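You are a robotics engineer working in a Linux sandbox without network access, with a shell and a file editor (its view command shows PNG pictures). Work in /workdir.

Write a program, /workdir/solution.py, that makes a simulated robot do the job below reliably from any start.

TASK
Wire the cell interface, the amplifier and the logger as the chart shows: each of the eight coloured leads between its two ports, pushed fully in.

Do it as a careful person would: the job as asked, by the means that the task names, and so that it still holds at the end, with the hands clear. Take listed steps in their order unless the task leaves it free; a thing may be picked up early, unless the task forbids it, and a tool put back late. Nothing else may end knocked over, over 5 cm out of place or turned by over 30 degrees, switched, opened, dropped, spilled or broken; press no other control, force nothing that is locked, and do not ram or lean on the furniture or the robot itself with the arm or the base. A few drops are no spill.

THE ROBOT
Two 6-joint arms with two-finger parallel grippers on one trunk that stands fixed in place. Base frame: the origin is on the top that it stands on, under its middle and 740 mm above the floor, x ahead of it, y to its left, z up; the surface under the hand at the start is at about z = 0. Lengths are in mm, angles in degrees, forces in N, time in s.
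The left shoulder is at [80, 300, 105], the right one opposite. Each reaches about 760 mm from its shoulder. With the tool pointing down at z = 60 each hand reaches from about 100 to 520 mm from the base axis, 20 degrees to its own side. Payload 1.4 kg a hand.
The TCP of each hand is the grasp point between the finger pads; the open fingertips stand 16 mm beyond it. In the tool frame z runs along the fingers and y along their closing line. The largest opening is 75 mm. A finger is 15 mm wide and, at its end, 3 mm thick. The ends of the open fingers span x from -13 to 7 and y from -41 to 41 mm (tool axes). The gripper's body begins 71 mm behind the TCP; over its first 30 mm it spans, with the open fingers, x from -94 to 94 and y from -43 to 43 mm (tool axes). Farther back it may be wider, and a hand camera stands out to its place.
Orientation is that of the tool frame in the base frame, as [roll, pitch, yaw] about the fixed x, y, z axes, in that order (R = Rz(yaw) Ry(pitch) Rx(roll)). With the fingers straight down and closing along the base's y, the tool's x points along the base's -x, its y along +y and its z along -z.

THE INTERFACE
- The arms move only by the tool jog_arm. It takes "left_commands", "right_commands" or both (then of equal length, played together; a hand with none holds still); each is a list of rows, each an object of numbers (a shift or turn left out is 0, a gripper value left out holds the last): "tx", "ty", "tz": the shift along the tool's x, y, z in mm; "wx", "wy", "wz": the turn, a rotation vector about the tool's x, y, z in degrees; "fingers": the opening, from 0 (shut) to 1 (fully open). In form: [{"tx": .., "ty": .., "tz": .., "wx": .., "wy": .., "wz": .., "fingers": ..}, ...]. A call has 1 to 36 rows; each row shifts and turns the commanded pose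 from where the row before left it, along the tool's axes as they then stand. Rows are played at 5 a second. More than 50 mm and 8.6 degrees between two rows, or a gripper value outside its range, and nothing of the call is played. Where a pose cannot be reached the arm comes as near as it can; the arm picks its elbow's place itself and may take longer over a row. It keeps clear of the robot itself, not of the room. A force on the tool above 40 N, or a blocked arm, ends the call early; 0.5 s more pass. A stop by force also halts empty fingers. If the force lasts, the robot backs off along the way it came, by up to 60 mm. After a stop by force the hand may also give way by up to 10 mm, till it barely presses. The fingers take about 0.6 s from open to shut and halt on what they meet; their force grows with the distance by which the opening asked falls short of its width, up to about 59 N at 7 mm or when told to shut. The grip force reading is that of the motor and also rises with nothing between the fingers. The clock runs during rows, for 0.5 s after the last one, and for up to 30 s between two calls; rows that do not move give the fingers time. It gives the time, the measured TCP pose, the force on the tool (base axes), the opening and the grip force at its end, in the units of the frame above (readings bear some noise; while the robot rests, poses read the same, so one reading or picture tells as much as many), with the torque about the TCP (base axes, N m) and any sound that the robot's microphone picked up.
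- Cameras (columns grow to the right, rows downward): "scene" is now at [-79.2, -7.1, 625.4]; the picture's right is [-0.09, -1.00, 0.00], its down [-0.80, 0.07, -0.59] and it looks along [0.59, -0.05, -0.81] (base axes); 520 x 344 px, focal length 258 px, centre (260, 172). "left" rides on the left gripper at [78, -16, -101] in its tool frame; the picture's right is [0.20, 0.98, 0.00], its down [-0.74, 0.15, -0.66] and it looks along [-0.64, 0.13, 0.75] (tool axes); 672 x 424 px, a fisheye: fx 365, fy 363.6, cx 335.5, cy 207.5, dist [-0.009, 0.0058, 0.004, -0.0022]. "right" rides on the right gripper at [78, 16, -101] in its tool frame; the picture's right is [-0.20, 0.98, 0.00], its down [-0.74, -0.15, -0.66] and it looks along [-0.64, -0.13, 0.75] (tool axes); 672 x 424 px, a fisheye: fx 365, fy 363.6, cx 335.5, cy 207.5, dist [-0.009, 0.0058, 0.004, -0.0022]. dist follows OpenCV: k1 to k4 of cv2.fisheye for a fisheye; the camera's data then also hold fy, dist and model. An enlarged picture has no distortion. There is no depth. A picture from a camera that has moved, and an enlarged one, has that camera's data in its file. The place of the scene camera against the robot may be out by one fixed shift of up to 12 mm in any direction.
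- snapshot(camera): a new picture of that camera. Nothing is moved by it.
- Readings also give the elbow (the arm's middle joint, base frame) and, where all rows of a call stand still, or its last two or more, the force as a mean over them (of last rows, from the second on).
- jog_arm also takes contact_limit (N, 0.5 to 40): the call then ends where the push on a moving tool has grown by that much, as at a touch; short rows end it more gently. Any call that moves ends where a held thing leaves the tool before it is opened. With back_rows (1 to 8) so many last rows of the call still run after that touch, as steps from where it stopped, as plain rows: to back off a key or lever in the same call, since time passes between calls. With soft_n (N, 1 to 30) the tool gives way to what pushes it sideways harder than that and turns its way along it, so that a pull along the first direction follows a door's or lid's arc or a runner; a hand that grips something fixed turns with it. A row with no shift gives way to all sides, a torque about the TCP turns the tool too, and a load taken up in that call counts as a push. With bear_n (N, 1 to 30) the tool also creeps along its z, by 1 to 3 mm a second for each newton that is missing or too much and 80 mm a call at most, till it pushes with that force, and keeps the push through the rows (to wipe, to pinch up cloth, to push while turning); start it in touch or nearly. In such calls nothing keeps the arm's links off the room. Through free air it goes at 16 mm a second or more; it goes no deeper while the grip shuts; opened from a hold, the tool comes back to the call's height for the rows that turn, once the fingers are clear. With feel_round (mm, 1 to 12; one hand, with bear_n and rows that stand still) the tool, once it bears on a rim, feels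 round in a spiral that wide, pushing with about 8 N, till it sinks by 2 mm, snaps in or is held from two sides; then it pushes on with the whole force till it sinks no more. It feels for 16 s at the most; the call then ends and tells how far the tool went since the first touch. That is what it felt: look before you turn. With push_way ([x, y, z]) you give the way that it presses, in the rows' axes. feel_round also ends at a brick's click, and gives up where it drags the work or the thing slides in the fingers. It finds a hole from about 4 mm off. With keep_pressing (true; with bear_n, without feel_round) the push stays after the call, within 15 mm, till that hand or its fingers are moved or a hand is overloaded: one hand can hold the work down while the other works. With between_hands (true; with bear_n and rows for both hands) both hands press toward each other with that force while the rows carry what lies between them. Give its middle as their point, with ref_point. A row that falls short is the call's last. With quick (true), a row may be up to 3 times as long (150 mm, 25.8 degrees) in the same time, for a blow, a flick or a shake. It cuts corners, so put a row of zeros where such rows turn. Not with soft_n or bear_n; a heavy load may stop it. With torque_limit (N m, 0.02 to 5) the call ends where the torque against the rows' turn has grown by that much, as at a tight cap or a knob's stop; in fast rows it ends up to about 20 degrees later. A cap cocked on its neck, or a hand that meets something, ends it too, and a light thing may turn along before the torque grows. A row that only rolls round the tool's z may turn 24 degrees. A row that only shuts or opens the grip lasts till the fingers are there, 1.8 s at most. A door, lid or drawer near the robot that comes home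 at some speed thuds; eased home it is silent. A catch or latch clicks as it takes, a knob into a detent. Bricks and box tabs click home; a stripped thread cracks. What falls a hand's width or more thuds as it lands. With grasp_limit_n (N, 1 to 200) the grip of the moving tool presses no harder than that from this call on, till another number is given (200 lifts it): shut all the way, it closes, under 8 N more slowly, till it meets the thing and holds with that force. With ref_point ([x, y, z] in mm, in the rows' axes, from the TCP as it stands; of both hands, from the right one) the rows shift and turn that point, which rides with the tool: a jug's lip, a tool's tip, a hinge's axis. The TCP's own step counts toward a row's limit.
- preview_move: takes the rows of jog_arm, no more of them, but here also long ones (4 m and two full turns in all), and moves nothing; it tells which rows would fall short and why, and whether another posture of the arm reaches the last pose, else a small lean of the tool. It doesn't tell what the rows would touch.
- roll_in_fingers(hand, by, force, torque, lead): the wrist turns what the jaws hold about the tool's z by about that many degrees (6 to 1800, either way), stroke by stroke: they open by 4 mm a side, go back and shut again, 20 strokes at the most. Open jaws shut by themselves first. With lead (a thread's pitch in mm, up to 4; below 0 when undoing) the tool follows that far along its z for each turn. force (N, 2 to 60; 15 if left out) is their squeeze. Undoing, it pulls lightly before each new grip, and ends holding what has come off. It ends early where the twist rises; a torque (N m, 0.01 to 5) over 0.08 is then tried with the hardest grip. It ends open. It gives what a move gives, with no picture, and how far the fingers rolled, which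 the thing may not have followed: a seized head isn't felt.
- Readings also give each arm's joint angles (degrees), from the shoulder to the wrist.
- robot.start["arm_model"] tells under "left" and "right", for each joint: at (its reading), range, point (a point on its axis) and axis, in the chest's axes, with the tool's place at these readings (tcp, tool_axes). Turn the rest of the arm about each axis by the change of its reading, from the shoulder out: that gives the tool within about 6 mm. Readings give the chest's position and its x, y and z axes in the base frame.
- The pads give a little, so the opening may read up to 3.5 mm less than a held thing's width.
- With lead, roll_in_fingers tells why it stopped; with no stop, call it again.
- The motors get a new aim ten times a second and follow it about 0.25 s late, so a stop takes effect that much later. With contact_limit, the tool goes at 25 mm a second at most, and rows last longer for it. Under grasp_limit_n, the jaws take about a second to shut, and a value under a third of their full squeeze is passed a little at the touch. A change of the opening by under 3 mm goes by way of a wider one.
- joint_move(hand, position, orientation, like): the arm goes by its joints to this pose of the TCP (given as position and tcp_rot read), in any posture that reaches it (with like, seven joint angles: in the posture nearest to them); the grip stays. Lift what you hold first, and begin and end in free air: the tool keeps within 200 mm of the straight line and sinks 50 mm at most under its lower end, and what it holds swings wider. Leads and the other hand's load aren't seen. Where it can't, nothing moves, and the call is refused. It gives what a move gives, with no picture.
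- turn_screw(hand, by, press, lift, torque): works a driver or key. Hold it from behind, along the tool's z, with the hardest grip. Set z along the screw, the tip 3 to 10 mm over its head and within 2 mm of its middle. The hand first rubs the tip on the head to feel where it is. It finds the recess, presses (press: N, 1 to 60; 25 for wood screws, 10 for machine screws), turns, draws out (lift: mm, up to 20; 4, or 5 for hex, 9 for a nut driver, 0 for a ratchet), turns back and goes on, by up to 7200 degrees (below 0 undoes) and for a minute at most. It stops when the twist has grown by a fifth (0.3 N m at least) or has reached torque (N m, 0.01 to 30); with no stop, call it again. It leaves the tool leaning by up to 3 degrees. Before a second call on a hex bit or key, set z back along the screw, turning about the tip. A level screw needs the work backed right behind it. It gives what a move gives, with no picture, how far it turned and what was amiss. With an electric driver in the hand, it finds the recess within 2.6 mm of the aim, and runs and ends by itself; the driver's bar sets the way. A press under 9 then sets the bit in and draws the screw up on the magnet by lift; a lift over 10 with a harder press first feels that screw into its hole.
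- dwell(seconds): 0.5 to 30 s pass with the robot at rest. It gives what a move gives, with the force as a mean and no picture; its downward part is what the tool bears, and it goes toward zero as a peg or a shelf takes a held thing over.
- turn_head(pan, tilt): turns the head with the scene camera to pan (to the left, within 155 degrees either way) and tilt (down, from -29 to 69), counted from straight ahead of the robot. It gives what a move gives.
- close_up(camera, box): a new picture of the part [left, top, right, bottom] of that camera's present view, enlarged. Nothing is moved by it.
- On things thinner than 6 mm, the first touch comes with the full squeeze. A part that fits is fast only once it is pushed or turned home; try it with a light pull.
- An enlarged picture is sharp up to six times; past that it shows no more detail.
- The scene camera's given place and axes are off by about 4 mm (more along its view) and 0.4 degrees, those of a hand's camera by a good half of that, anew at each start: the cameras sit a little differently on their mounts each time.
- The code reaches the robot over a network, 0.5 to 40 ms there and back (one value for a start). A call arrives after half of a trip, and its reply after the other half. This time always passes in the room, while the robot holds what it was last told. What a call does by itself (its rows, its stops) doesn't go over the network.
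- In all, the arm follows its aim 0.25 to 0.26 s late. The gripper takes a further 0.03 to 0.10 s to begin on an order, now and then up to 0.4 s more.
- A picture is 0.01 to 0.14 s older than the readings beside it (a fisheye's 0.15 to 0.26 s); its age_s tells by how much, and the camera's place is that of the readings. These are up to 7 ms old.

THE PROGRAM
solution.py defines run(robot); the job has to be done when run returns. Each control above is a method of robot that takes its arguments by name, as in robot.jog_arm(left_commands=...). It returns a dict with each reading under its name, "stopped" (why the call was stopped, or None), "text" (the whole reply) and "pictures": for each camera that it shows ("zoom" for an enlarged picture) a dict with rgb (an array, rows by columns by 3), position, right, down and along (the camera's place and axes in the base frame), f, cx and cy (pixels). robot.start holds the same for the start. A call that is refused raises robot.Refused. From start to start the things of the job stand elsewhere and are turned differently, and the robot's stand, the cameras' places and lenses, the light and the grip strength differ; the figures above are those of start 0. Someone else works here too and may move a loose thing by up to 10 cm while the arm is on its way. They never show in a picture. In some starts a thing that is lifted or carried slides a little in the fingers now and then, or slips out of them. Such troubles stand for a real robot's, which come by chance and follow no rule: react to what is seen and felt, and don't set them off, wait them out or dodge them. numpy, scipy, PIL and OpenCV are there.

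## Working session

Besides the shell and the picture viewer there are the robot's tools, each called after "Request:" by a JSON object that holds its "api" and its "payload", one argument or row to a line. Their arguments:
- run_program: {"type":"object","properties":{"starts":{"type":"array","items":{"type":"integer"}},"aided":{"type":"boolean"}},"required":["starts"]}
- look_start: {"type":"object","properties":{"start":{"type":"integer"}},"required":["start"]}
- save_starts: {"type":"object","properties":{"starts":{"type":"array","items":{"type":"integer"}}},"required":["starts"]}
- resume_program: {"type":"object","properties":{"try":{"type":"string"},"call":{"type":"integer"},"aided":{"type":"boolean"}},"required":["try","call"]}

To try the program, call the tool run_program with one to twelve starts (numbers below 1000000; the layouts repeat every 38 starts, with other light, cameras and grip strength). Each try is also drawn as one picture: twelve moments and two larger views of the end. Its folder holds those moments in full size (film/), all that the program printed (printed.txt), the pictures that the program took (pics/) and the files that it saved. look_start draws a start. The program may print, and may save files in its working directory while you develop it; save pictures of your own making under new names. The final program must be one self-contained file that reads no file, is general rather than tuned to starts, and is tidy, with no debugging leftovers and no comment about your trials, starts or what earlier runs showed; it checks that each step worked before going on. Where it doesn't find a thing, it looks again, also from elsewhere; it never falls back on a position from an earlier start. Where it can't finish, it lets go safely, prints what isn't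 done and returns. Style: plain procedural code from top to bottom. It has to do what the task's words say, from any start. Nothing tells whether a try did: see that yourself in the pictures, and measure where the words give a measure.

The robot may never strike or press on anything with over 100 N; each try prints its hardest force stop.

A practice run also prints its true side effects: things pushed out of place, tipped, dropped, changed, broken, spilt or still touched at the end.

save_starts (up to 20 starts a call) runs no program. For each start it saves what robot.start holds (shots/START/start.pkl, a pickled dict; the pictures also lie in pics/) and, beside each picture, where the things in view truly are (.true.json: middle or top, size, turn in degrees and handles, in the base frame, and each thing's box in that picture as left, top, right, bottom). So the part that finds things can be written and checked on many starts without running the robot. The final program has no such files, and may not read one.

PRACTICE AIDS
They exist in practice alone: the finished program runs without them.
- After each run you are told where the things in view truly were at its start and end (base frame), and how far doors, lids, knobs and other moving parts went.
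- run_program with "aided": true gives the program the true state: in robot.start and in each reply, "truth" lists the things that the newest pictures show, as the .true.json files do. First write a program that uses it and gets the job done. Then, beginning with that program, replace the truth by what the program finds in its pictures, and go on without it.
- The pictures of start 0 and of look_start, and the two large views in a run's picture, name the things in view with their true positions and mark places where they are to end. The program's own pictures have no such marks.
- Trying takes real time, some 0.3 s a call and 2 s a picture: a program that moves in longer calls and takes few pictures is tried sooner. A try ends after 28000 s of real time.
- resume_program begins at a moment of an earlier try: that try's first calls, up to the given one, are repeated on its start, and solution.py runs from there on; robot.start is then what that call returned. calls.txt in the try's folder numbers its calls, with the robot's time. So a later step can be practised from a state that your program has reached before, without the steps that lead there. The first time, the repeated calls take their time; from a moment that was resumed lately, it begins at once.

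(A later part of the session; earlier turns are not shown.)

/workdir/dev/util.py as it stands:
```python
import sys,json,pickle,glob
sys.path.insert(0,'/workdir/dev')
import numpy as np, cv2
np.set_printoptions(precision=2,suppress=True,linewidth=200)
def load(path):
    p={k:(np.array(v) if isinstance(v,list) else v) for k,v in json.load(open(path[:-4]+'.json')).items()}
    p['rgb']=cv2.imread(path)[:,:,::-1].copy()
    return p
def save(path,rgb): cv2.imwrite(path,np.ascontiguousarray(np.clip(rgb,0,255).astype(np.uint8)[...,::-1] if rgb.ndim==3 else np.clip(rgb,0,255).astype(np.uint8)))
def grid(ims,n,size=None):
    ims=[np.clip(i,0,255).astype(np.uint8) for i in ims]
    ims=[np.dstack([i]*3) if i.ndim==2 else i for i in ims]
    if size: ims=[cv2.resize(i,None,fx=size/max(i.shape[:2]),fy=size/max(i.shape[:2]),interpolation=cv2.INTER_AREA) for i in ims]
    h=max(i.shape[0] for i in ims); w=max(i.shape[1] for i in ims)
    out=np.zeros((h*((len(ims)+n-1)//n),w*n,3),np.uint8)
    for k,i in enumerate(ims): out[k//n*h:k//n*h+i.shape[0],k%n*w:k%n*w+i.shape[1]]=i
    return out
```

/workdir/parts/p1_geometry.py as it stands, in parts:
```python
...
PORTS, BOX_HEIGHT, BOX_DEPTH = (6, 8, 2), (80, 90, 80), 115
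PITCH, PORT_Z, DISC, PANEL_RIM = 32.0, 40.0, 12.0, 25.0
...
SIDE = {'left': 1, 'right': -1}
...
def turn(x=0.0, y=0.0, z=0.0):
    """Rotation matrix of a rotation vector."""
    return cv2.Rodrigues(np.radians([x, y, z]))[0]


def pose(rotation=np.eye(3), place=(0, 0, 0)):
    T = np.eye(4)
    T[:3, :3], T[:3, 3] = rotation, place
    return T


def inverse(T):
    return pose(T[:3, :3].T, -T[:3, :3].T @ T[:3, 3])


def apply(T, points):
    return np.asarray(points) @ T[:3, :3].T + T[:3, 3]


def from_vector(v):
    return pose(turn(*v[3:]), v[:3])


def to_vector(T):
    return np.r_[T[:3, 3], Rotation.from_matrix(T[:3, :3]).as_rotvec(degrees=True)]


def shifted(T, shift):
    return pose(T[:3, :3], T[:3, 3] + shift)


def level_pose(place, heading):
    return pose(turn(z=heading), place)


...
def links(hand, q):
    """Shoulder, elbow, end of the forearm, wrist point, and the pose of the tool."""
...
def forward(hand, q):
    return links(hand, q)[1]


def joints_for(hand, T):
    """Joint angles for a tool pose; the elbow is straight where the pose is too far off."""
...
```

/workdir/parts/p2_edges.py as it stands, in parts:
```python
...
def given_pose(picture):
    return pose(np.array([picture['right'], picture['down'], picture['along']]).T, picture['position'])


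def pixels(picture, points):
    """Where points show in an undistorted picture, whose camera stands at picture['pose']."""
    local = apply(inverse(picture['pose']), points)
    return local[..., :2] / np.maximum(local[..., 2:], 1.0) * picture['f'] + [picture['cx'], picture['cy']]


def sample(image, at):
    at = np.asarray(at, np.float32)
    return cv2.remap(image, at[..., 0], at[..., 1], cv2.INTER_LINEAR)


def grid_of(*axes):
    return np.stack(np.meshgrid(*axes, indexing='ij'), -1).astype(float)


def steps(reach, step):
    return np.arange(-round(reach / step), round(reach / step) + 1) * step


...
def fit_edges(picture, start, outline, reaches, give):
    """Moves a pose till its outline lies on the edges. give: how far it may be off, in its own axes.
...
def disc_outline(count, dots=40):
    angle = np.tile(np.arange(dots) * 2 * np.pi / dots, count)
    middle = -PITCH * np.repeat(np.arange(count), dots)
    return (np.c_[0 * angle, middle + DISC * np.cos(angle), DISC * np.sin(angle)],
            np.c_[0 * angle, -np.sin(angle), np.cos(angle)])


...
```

View /workdir/tmp/a.png

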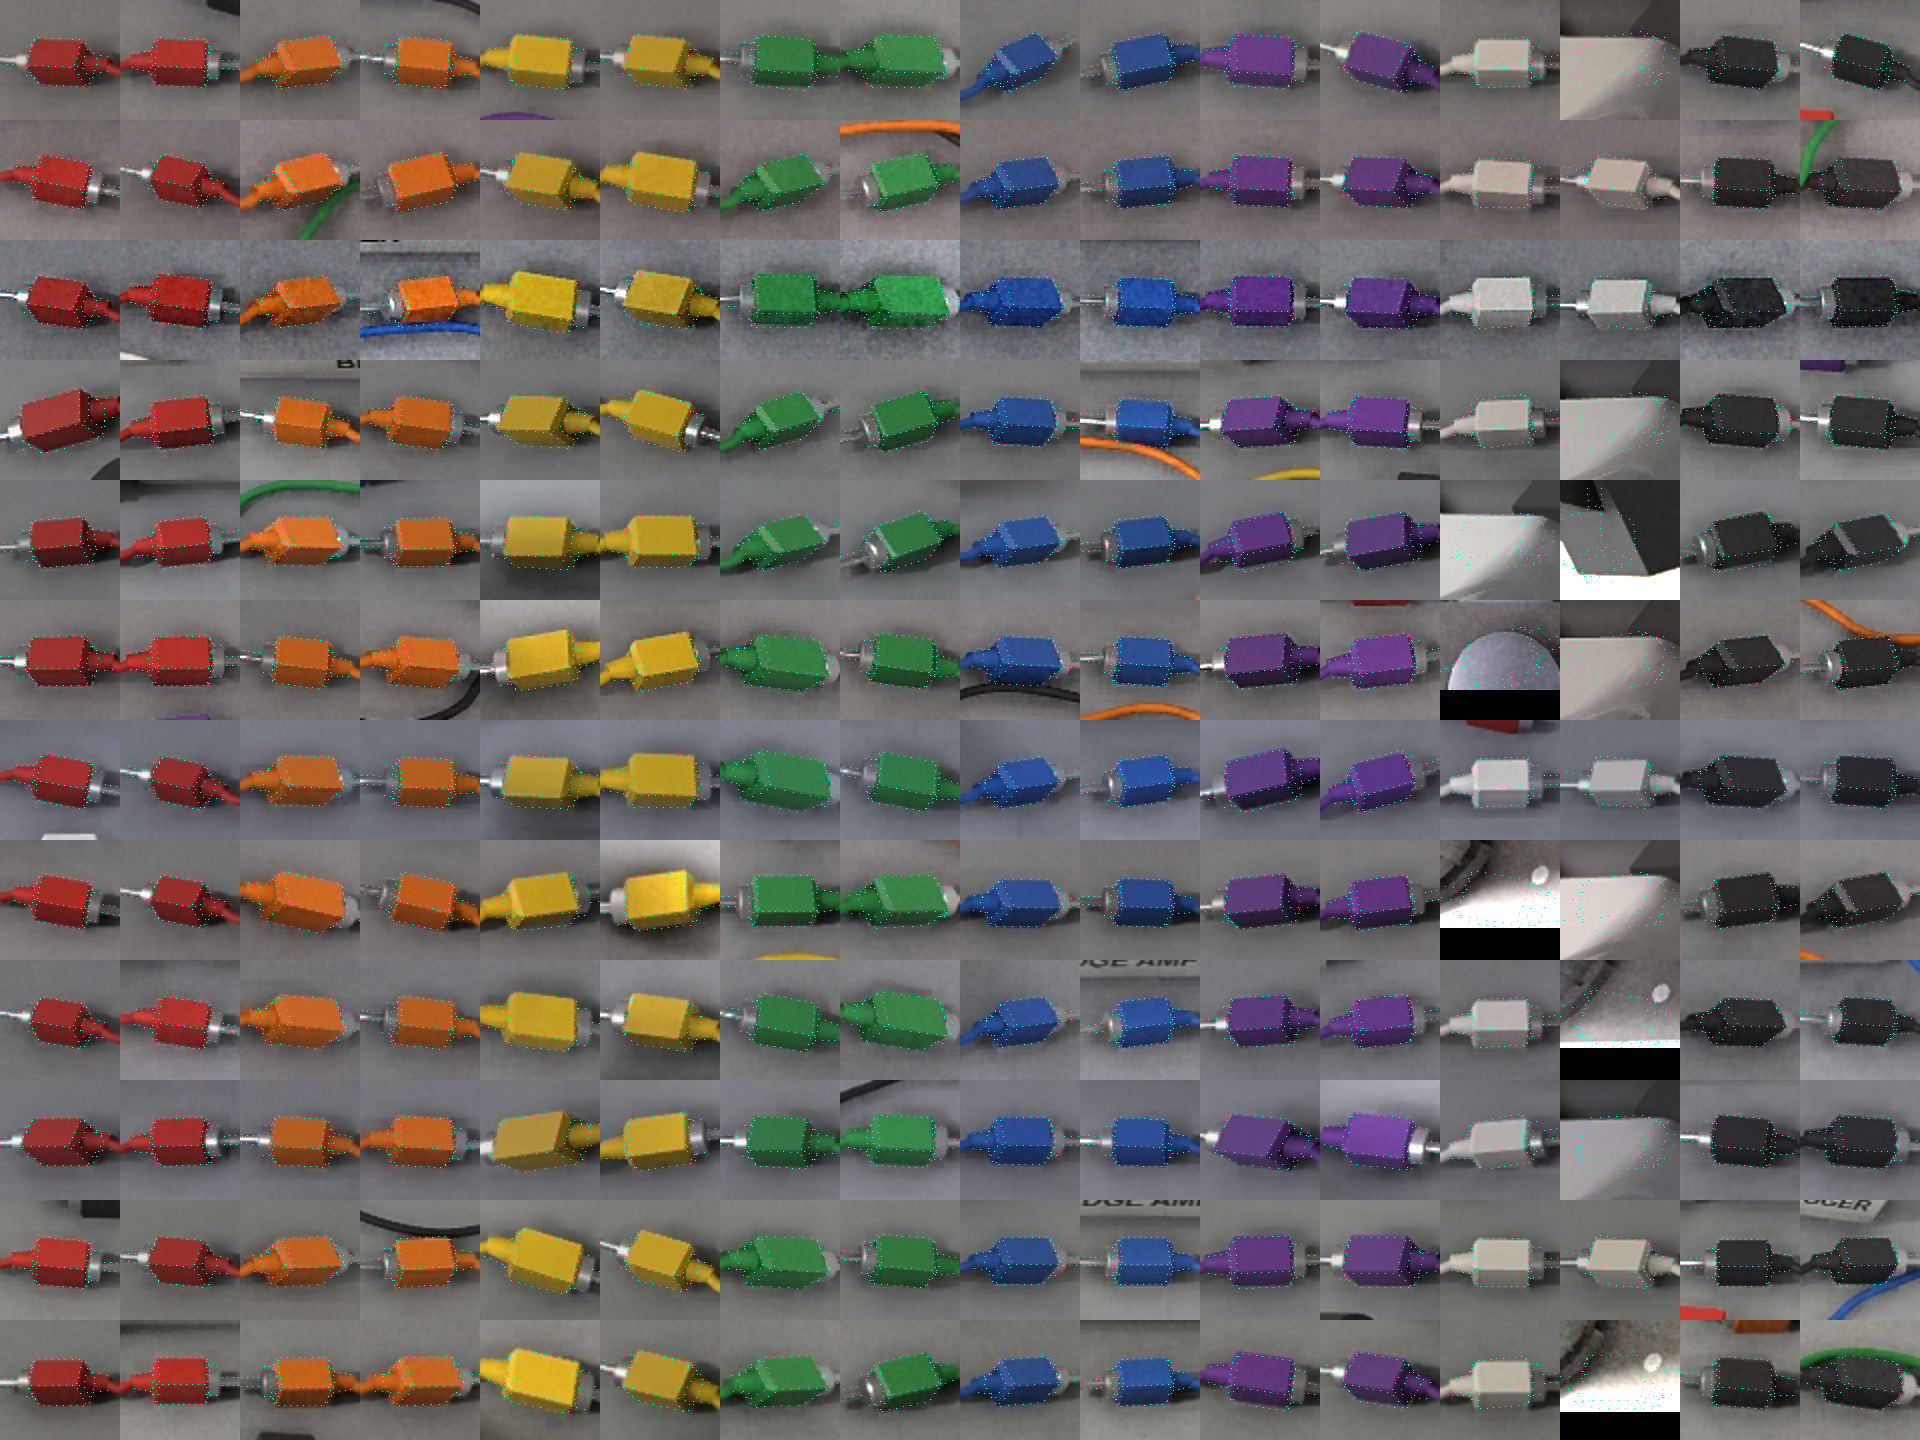

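```bash
cd /workdir && cat > dev/t_dim.py <<'E'
from util import *
for n in ('p1_geometry','p2_edges'): exec(open(f'/workdir/parts/{n}.py').read())
L=pickle.load(open('/workdir/runs/006_start0/log.pkl','rb'))[:24]
obs=pickle.load(open('/workdir/data/obs0.pkl','rb'))
ims=[]
for i,b,Z,I,share in obs:
    if share>0.75 and (i,b) in ((0,0),(2,0),(6,0),(8,0),(8,1),(9,1),(12,1),(12,2),(14,2),(14,1),(15,1),(17,1)):
        p=dict(L[i][1],pose=np.eye(4))
        g=grid_of(np.arange(60,-50,-1/3),np.arange(40,-270,-1/3))
        im=sample(p['rgb'],pixels(p,apply(Z,np.dstack([0*g[...,0],g[...,1],g[...,0]]))))
        im=(im*1.5).clip(0,255).astype(np.uint8)
        for z in (50,40,-40): im[(60-z)*3,::4]=(0,255,0)
        for y in (24,-24-32*(PORTS[b]-1)): im[::4,(40-y)*3]=(0,255,0)
        ims.append(im)
save('/workdir/tmp/a.png',grid(ims[:8],2))
res=pickle.load(open('/workdir/data/boxes.pkl','rb'))
ims=[]
for n in (15,36):
    f=f'/workdir/runs/011_start{n}/survey.pkl'; m=pickle.load(open(f,'rb'))['m']; m['pose']=given_pose(m); im=m['rgb'].copy()
    for b,T in enumerate(res[f]):
        for c in grid_of([0,100,115], [24, -24 - PITCH * (PORTS[b] - 1)], [-PORT_Z, BOX_HEIGHT[b] - PORT_Z]).reshape(-1, 3):
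            cv2.circle(im,tuple(int(a) for a in pixels(m,apply(T,c)).round()),1,(0,255,0),-1)
    c=pixels(m,apply(res[f][1],[0,-50,0])).astype(int)
    ims.append(cv2.resize(im[:c[1]+70,c[0]-400:c[0]+400],None,fx=2,fy=2))
save('/workdir/tmp/b.png',grid(ims,1))
E
python dev/t_dim.py
```

```text
(no output)
```

View /workdir/tmp/a.png

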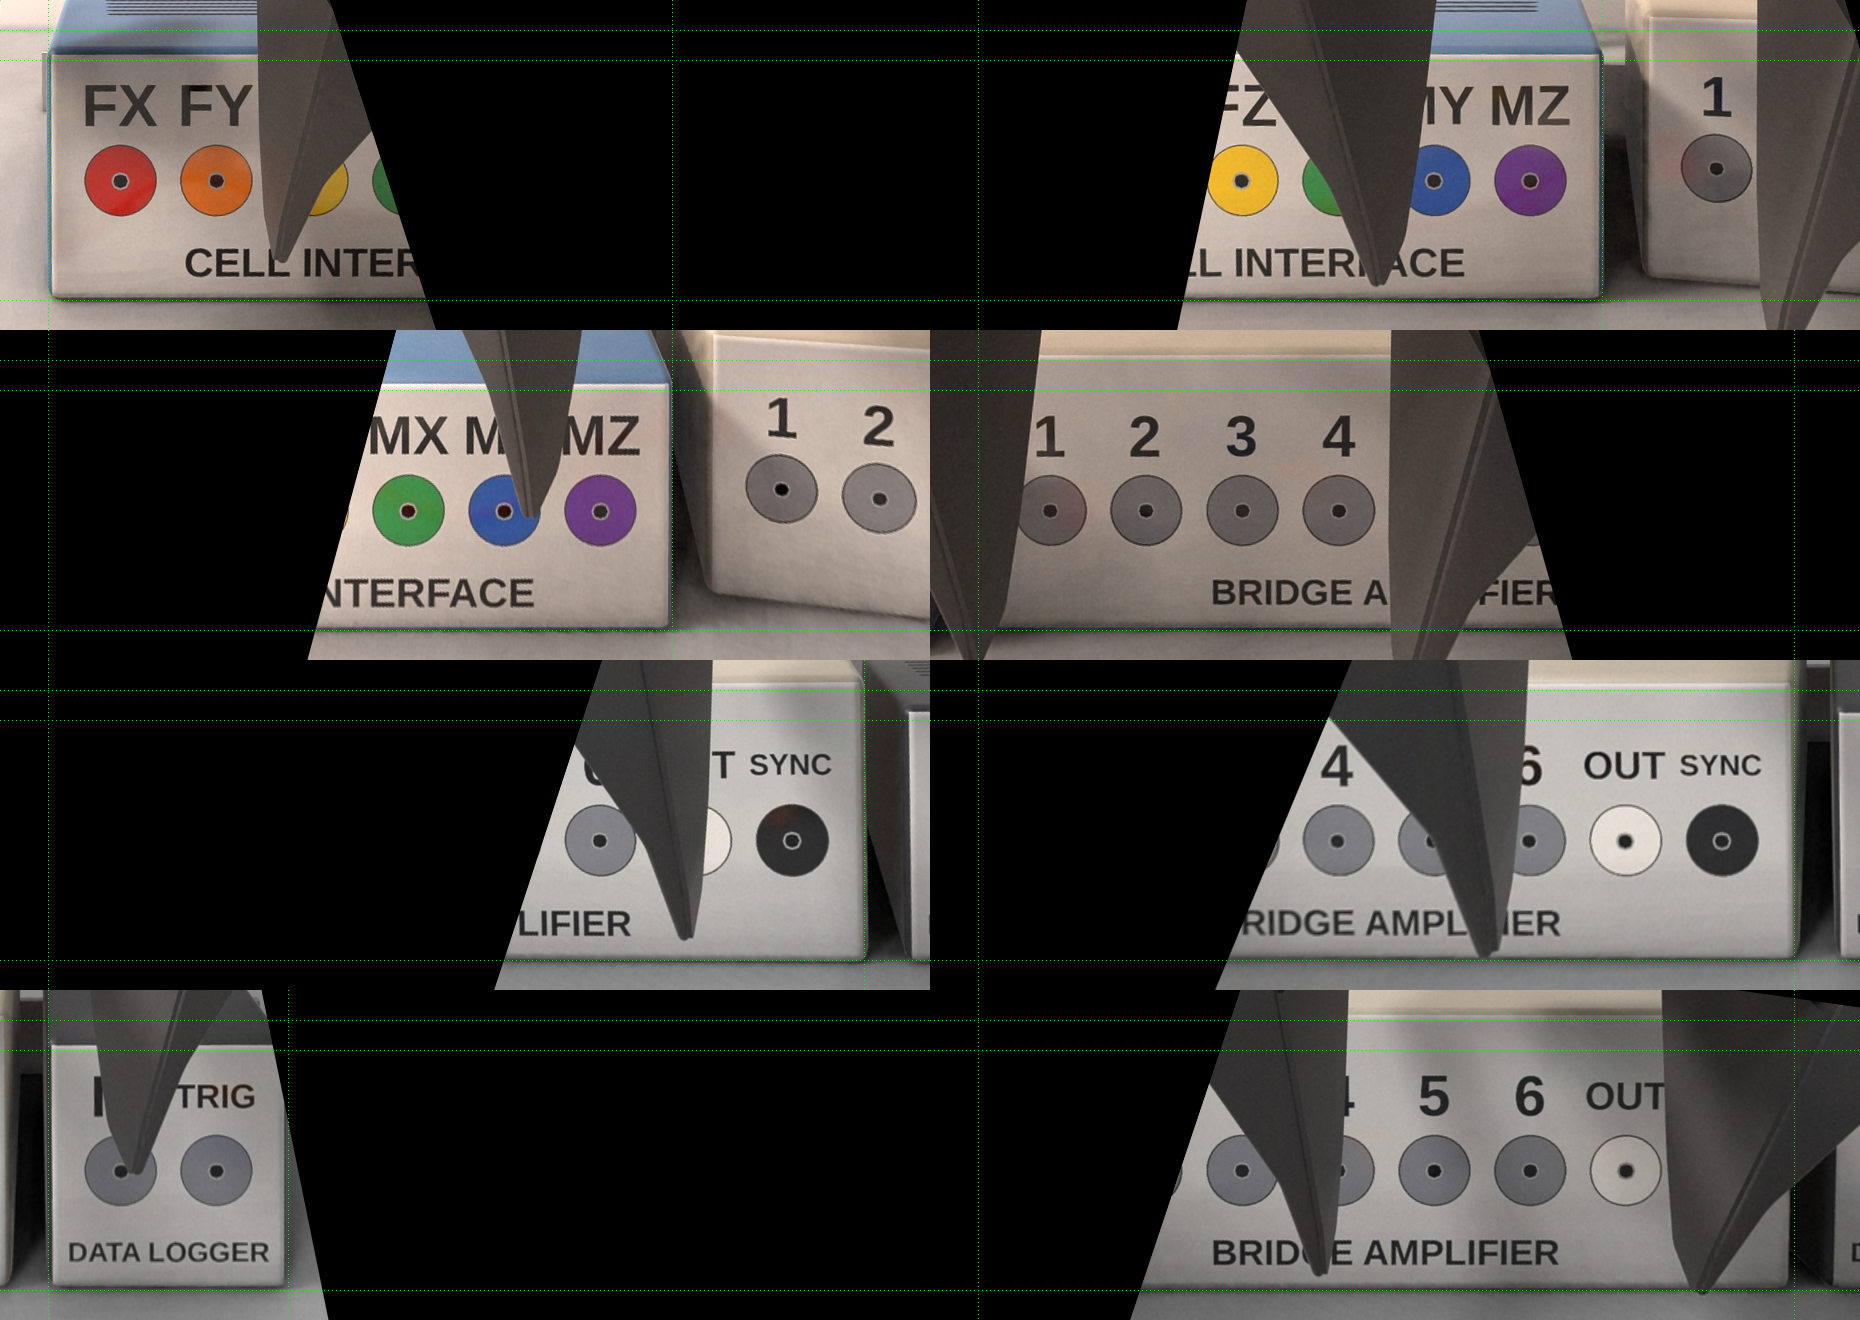

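View /workdir/tmp/b.png

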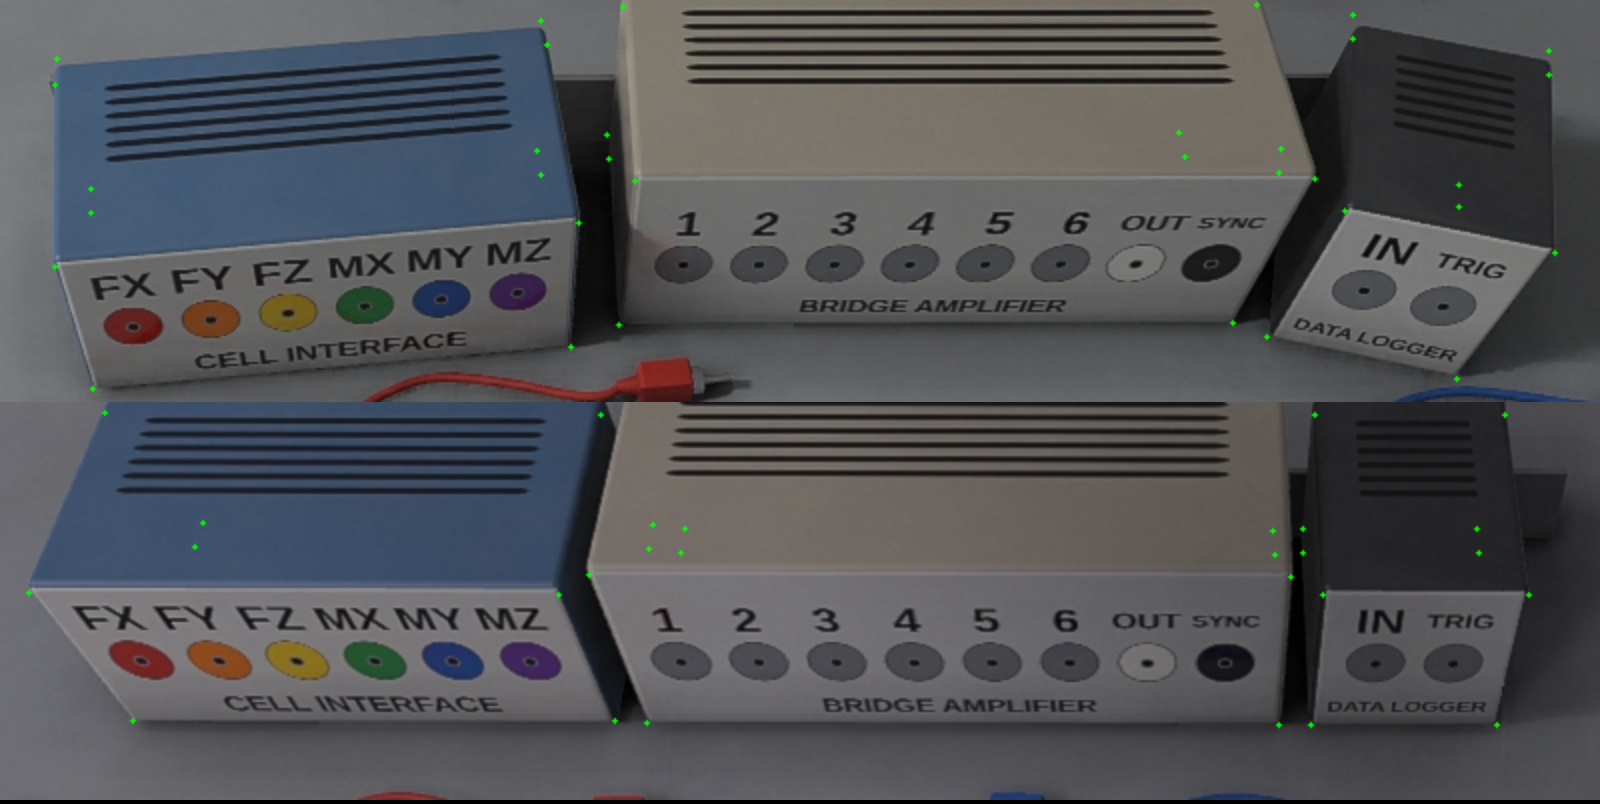

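```bash
cd /workdir && cat > dev/t_cal.py <<'E'
from util import *
from scipy.optimize import least_squares
for n in ('p1_geometry','p2_edges'): exec(open(f'/workdir/parts/{n}.py').read())
L=pickle.load(open('/workdir/runs/006_start0/log.pkl','rb'))[:24]
obs=[o for o in pickle.load(open('/workdir/data/obs0.pkl','rb')) if o[4]>0.7]
def read_pose(r,h): return pose(Rotation.from_euler('xyz',r[h+'_tcp_rot'],degrees=True).as_matrix(),r[h+'_position'])
def jacobian(hand, q, point):
    points, T = links(hand, q)
    swing = turn(z=q[0]); wrist = swing @ turn(y=q[1] + q[2] + q[3])
    axes = np.array([[0, 0, 1], swing[:, 1], swing[:, 1], swing[:, 1], wrist[:, 0], T[:3, 2]])
    origins = np.array([[60, 300 * SIDE[hand], 0], *points, points[3]])
    return np.r_[np.cross(axes, apply(T,point) - origins).T, axes.T]
fix={'left':[-1.45,3.59,1.23],'right':[-.85,2.46,.57]}
D=[]
for i,b,Z,I,share in obs:
    h,p,s=L[i]; T=read_pose(s,h); q=joints_for(h,T); M=shifted(inverse(T)@given_pose(p),fix[h])
    lever=jacobian(h,q,[-30,0,-110])[2]/300
    D.append((h,q,M,lever,b,Z,I,i))
def cam(x,h,q,M,lever):
    o=x[:18] if h=='left' else x[18:36]
    return forward(h,q+o[:6]+o[6:12]*lever)@M@from_vector(o[12:18])
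for name,sag,pz in (('nosag',1e-3,40),('sag',1.,40),('sag',1.,42)):
    sig=np.r_[np.tile(np.r_[[2]*6,[sag]*6,.7,.7,1,.25,.25,.25],2),[20,20,5]*3]
    x0=np.r_[np.zeros(36),382,231,6.4,416,11,0,418,-275,0]
    def raw(x):
        return [to_vector(inverse(Z@inverse(level_pose([*x[36+3*b:38+3*b],pz],x[38+3*b]))@cam(x,h,q,M,lever))) for h,q,M,lever,b,Z,I,i in D]
    W=[]
    for h,q,M,lever,b,Z,I,i in D:
        A=np.array([to_vector(Z@from_vector(e*.01)@inverse(Z))/.01 for e in np.eye(6)]).T
        R=A@np.linalg.inv(I)@A.T*4+np.diag([.5,.5,.5,.3,.3,.3])**2
        W.append(np.linalg.inv(np.linalg.cholesky(R)))
    f=lambda x:np.r_[np.concatenate([w@r for w,r in zip(W,raw(x))]),(x-x0)/sig]
    r=least_squares(f,x0,x_scale=sig); R=np.array(raw(r.x))
    print(name,pz,len(D),round(2*r.cost,1),np.sqrt((R**2).mean(0)));print(r.x[:18]);print(r.x[18:36]);print(r.x[36:])
for d,e in zip(D,R): print(d[0][0],d[7],d[4],d[1].round(),e)
E
python dev/t_cal.py
```

```text
nosag 40 27 155.4 [2.23 2.68 0.84 0.77 0.54 0.34]
[ 1.38  0.87 -0.03  1.32  0.89  3.21  0.   -0.    0.    0.    0.   -0.    1.1  -0.96  0.68 -0.5  -0.1  -0.39]
[ 0.12  0.92 -0.95  0.08 -1.53  1.11 -0.   -0.    0.    0.   -0.    0.   -1.33 -0.43  0.83 -0.21 -0.17  0.35]
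[ 377.18  240.75    7.06  412.67   17.67    1.07  414.58 -269.51    1.37]
sag 40 27 121.1 [1.77 2.22 0.86 0.63 0.5  0.26]
[ 0.78 -1.43  1.71  1.01  0.6   2.87  0.   -1.24  0.67  1.15  0.16 -0.    0.97 -0.76  0.76 -0.34 -0.11 -0.37]
[ 0.5  -1.83  1.3  -0.48 -1.23  1.57 -0.   -1.26  0.62  0.92 -0.03  0.   -1.2  -0.51  0.67 -0.05 -0.14  0.34]
[ 373.49  239.8     6.84  408.38   16.83    0.88  409.81 -269.38    1.2 ]
sag 42 27 113.8 [1.75 2.13 0.83 0.61 0.49 0.26]
[ 0.82 -1.48  1.34  1.36  0.61  2.91  0.   -1.26  0.65  0.98  0.16 -0.    0.94 -0.51  0.73 -0.35 -0.09 -0.35]
[ 0.47 -1.94  0.99 -0.22 -1.25  1.53  0.   -1.3   0.61  0.77 -0.02  0.   -1.11 -0.31  0.64 -0.07 -0.14  0.31]
[ 373.91  239.87    6.83  408.79   16.99    0.89  410.34 -269.3     1.18]
l 0 0 [-15.  -8. 125.  39.  -6. -14.] [-0.56  1.09  0.83  0.3  -0.26 -0.38]
l 1 0 [-16.  -5. 127.  34. -10. -21.] [-0.19 -1.44  0.01 -1.3  -0.43 -0.68]
l 2 0 [-14.  -3. 107.  64.   3.   8.] [ 3.07  1.8   1.    0.3  -0.77 -0.67]
l 3 0 [-31.  -2. 117.  45. -10. -27.] [-0.66  0.84  0.23  0.12  0.03 -0.  ]
l 4 0 [-31.   2. 118.  37. -17. -35.] [-0.36  0.21 -0.23 -0.03 -0.34 -0.05]
l 5 0 [-29.   2. 100.  65.  -0.  -7.] [-0.89  1.13 -0.68  0.41  0.1  -0.07]
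l 6 0 [-46.  11. 102.  50. -15. -41.] [ 0.18 -0.69 -0.03 -0.1   0.2   0.3 ]
l 7 0 [-45.  16. 103.  44. -21. -49.] [ 0.01  0.26  0.35 -0.09  0.12  0.38]
l 8 0 [-44.  15.  85.  67.  -4. -21.] [-2.02  1.57 -0.51  0.52  0.65  0.07]
l 8 1 [-44.  15.  85.  67.  -4. -21.] [ 1.42 -3.15  1.68 -0.59 -0.34 -0.  ]
l 9 1 [-56.  29.  78.  59. -17. -51.] [ 1.13 -4.61  0.15 -1.29 -0.13  0.07]
l 10 1 [-55.  33.  78.  57. -24. -59.] [-1.13 -1.94  0.45 -0.92  0.22 -0.19]
l 11 1 [-54.  33.  60.  75.  -6. -31.] [ 0.48 -2.84 -0.76 -0.68  0.22  0.22]
r 12 1 [ 16.  -8. 125.  39.   6.  14.] [ 4.36  0.17 -1.71 -0.14 -1.26  0.14]
r 13 1 [ 16.  -3. 127.  29.  13.  23.] [ 0.35  2.55  1.24  0.59 -0.38  0.26]
r 14 1 [ 14.  -3. 108.  60.  -1.  -5.] [ 1.73 -0.15 -1.79 -0.42 -0.34  0.03]
r 14 2 [ 14.  -3. 108.  60.  -1.  -5.] [-1.33 -2.23  0.09 -0.36  0.22 -0.14]
r 15 1 [ 34.   2. 115.  41.  14.  31.] [-3.41 -2.84  0.88 -0.64  0.96  0.05]
r 16 1 [ 34.   7. 116.  34.  20.  39.] [-0.49 -2.79  0.18 -0.91  0.13  0.14]
r 17 1 [32.  6. 99. 61.  3. 12.] [-1.5  -2.4  -0.   -0.57  0.23 -0.17]
r 18 1 [48. 17. 99. 47. 18. 44.] [-3.51 -2.9   0.61 -0.74  0.57 -0.02]
r 20 0 [45. 20. 81. 65.  6. 25.] [-0.25  1.98 -0.04  0.67  0.31  0.11]
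r 20 1 [45. 20. 81. 65.  6. 25.] [-1.31 -3.11 -0.71 -0.62  0.33 -0.24]
r 21 0 [56. 36. 70. 60. 20. 53.] [-2.28  1.6   0.07  0.55  0.58  0.07]
r 22 0 [55. 40. 67. 60. 27. 61.] [-2.15  1.01 -1.18  0.06  0.92  0.29]
r 23 0 [54. 42. 48. 78.  8. 33.] [-0.62  1.11 -1.23  0.19  0.16  0.18]
r 23 1 [54. 42. 48. 78.  8. 33.] [ 0.56 -2.78 -0.06 -0.7  -0.4  -0.2 ]
```

```bash
cd /workdir && cat > dev/t_rad.py <<'E'
from util import *
for n in ('p1_geometry','p2_edges'): exec(open(f'/workdir/parts/{n}.py').read())
L=pickle.load(open('/workdir/runs/006_start0/log.pkl','rb'))[:24]
obs=[o for o in pickle.load(open('/workdir/data/obs0.pkl','rb')) if o[4]>0.7]
B=[level_pose([378,237,40],6.6),level_pose([412,15,40],0.5),level_pose([414,-271,40],.5)]
# same-view pairs: relative tilt of the two boxes for several radii
for ry,rz in ((12,12),(11.9,11.9),(11.8,11.8),(11.9,11.8),(11.8,11.9),(12,11.8)):
    out=[];fits={}
    for i,b,Z,I,share in obs:
        p=dict(L[i][1],pose=np.eye(4)); P,N=disc_outline(PORTS[b]); mid=-32*np.repeat(np.arange(PORTS[b]),40)
        P=np.c_[P[:,0],mid+(P[:,1]-mid)*ry/12,P[:,2]*rz/12]
        T,I,sh=fit_edges(p,Z,(P,N),(3,2,2),(15,15,15,5,5,5)); fits[i,b]=T; out.append((b,sh))
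    print(ry,rz,[round(np.mean([s for b,s in out if b==k]),3) for k in range(3)])
    for i,b in fits:
        if (i,b+1) in fits: print('   ',i,b,to_vector(inverse(fits[i,b])@fits[i,b+1]))
# radial profile
for b in (0,1):
  for i,bb,Z,I,share in obs:
    if bb==b and i in (4,10):
        p=dict(L[i][1],pose=np.eye(4))
        for k in (2,):
          for a in (0,90,180,270):
            r=np.arange(11,12.6,.1); aa=np.radians(a+steps(15,3))
            P=np.dstack([0*np.outer(aa,r),-32*k+np.outer(np.cos(aa),r),np.outer(np.sin(aa),r)])
            print(b,k,a,sample(p['rgb'].mean(2).astype(np.float32),pixels(p,apply(Z,P))).mean(0).round().astype(int))
E
python dev/t_rad.py
```

```text
12 12 [np.float64(0.868), np.float64(0.838), np.float64(0.962)]
    8 0 [   6.69 -223.83    1.08    0.81    0.91   -5.41]
    14 1 [  -3.88 -285.84    3.25   -0.44   -0.06   -0.55]
    20 0 [   8.25 -224.22   -0.39    0.08    1.38   -6.14]
    23 0 [   7.54 -224.37    0.25    0.47    0.98   -5.76]
11.9 11.9 [np.float64(0.852), np.float64(0.818), np.float64(0.912)]
    8 0 [   6.4  -223.44    1.38    1.      0.84   -5.26]
    14 1 [  -5.22 -285.65    4.27   -0.9    -0.28   -1.  ]
    20 0 [   9.17 -223.64   -1.14    0.37    1.59   -5.89]
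    23 0 [   7.2  -224.08    0.6     0.71    0.79   -5.53]
11.8 11.8 [np.float64(0.81), np.float64(0.767), np.float64(0.875)]
    8 0 [   6.18 -222.94    1.6     1.39    0.76   -4.86]
    14 1 [  -5.71 -285.35    4.66   -0.88   -0.37   -1.01]
    20 0 [  10.32 -222.94   -2.1     0.82    1.75   -5.44]
    23 0 [   6.62 -223.7     1.1     1.11    0.61   -5.17]
11.9 11.8 [np.float64(0.842), np.float64(0.811), np.float64(0.925)]
    8 0 [   6.09 -223.22    1.7     1.21    0.72   -5.06]
    14 1 [  -5.5  -285.62    4.48   -0.67   -0.17   -0.79]
    20 0 [  10.46 -223.03   -2.23    0.74    1.82   -5.57]
    23 0 [   6.99 -223.98    0.8     1.04    0.9    -5.25]
11.8 11.9 [np.float64(0.811), np.float64(0.78), np.float64(0.888)]
    8 0 [   6.57 -223.13    1.2     1.31    0.83   -4.94]
    14 1 [  -5.59 -285.38    4.61   -1.21   -0.43   -1.34]
    20 0 [   9.17 -223.53   -1.15    0.53    1.47   -5.72]
    23 0 [   6.64 -223.78    1.06    0.82    0.56   -5.46]
12 11.8 [np.float64(0.869), np.float64(0.832), np.float64(0.975)]
    8 0 [   6.05 -223.46    1.75    1.05    0.77   -5.21]
    14 1 [  -4.49 -285.8     3.66   -0.32    0.13   -0.4 ]
    20 0 [  10.29 -223.26   -2.04    0.68    1.82   -5.59]
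    23 0 [   7.27 -224.2     0.57    0.87    1.02   -5.36]
0 2 0 [74 75 77 78 78 72 63 52 42 38 46 62 77 88 94 96]
0 2 90 [69 72 74 72 65 54 44 37 36 48 64 78 84 86 85 84]
0 2 180 [72 73 74 75 74 67 56 44 40 44 55 70 82 88 89 88]
0 2 270 [73 75 76 72 65 55 45 39 39 51 66 81 89 91 91 89]
1 2 0 [63 63 60 56 50 43 38 35 41 52 65 78 88 94 95 94]
1 2 90 [60 59 56 50 42 34 29 33 43 55 70 82 91 93 91 89]
1 2 180 [61 62 61 60 56 49 41 35 34 37 47 62 77 87 92 95]
1 2 270 [60 58 54 49 42 35 31 34 44 57 70 80 87 91 91 89]
```

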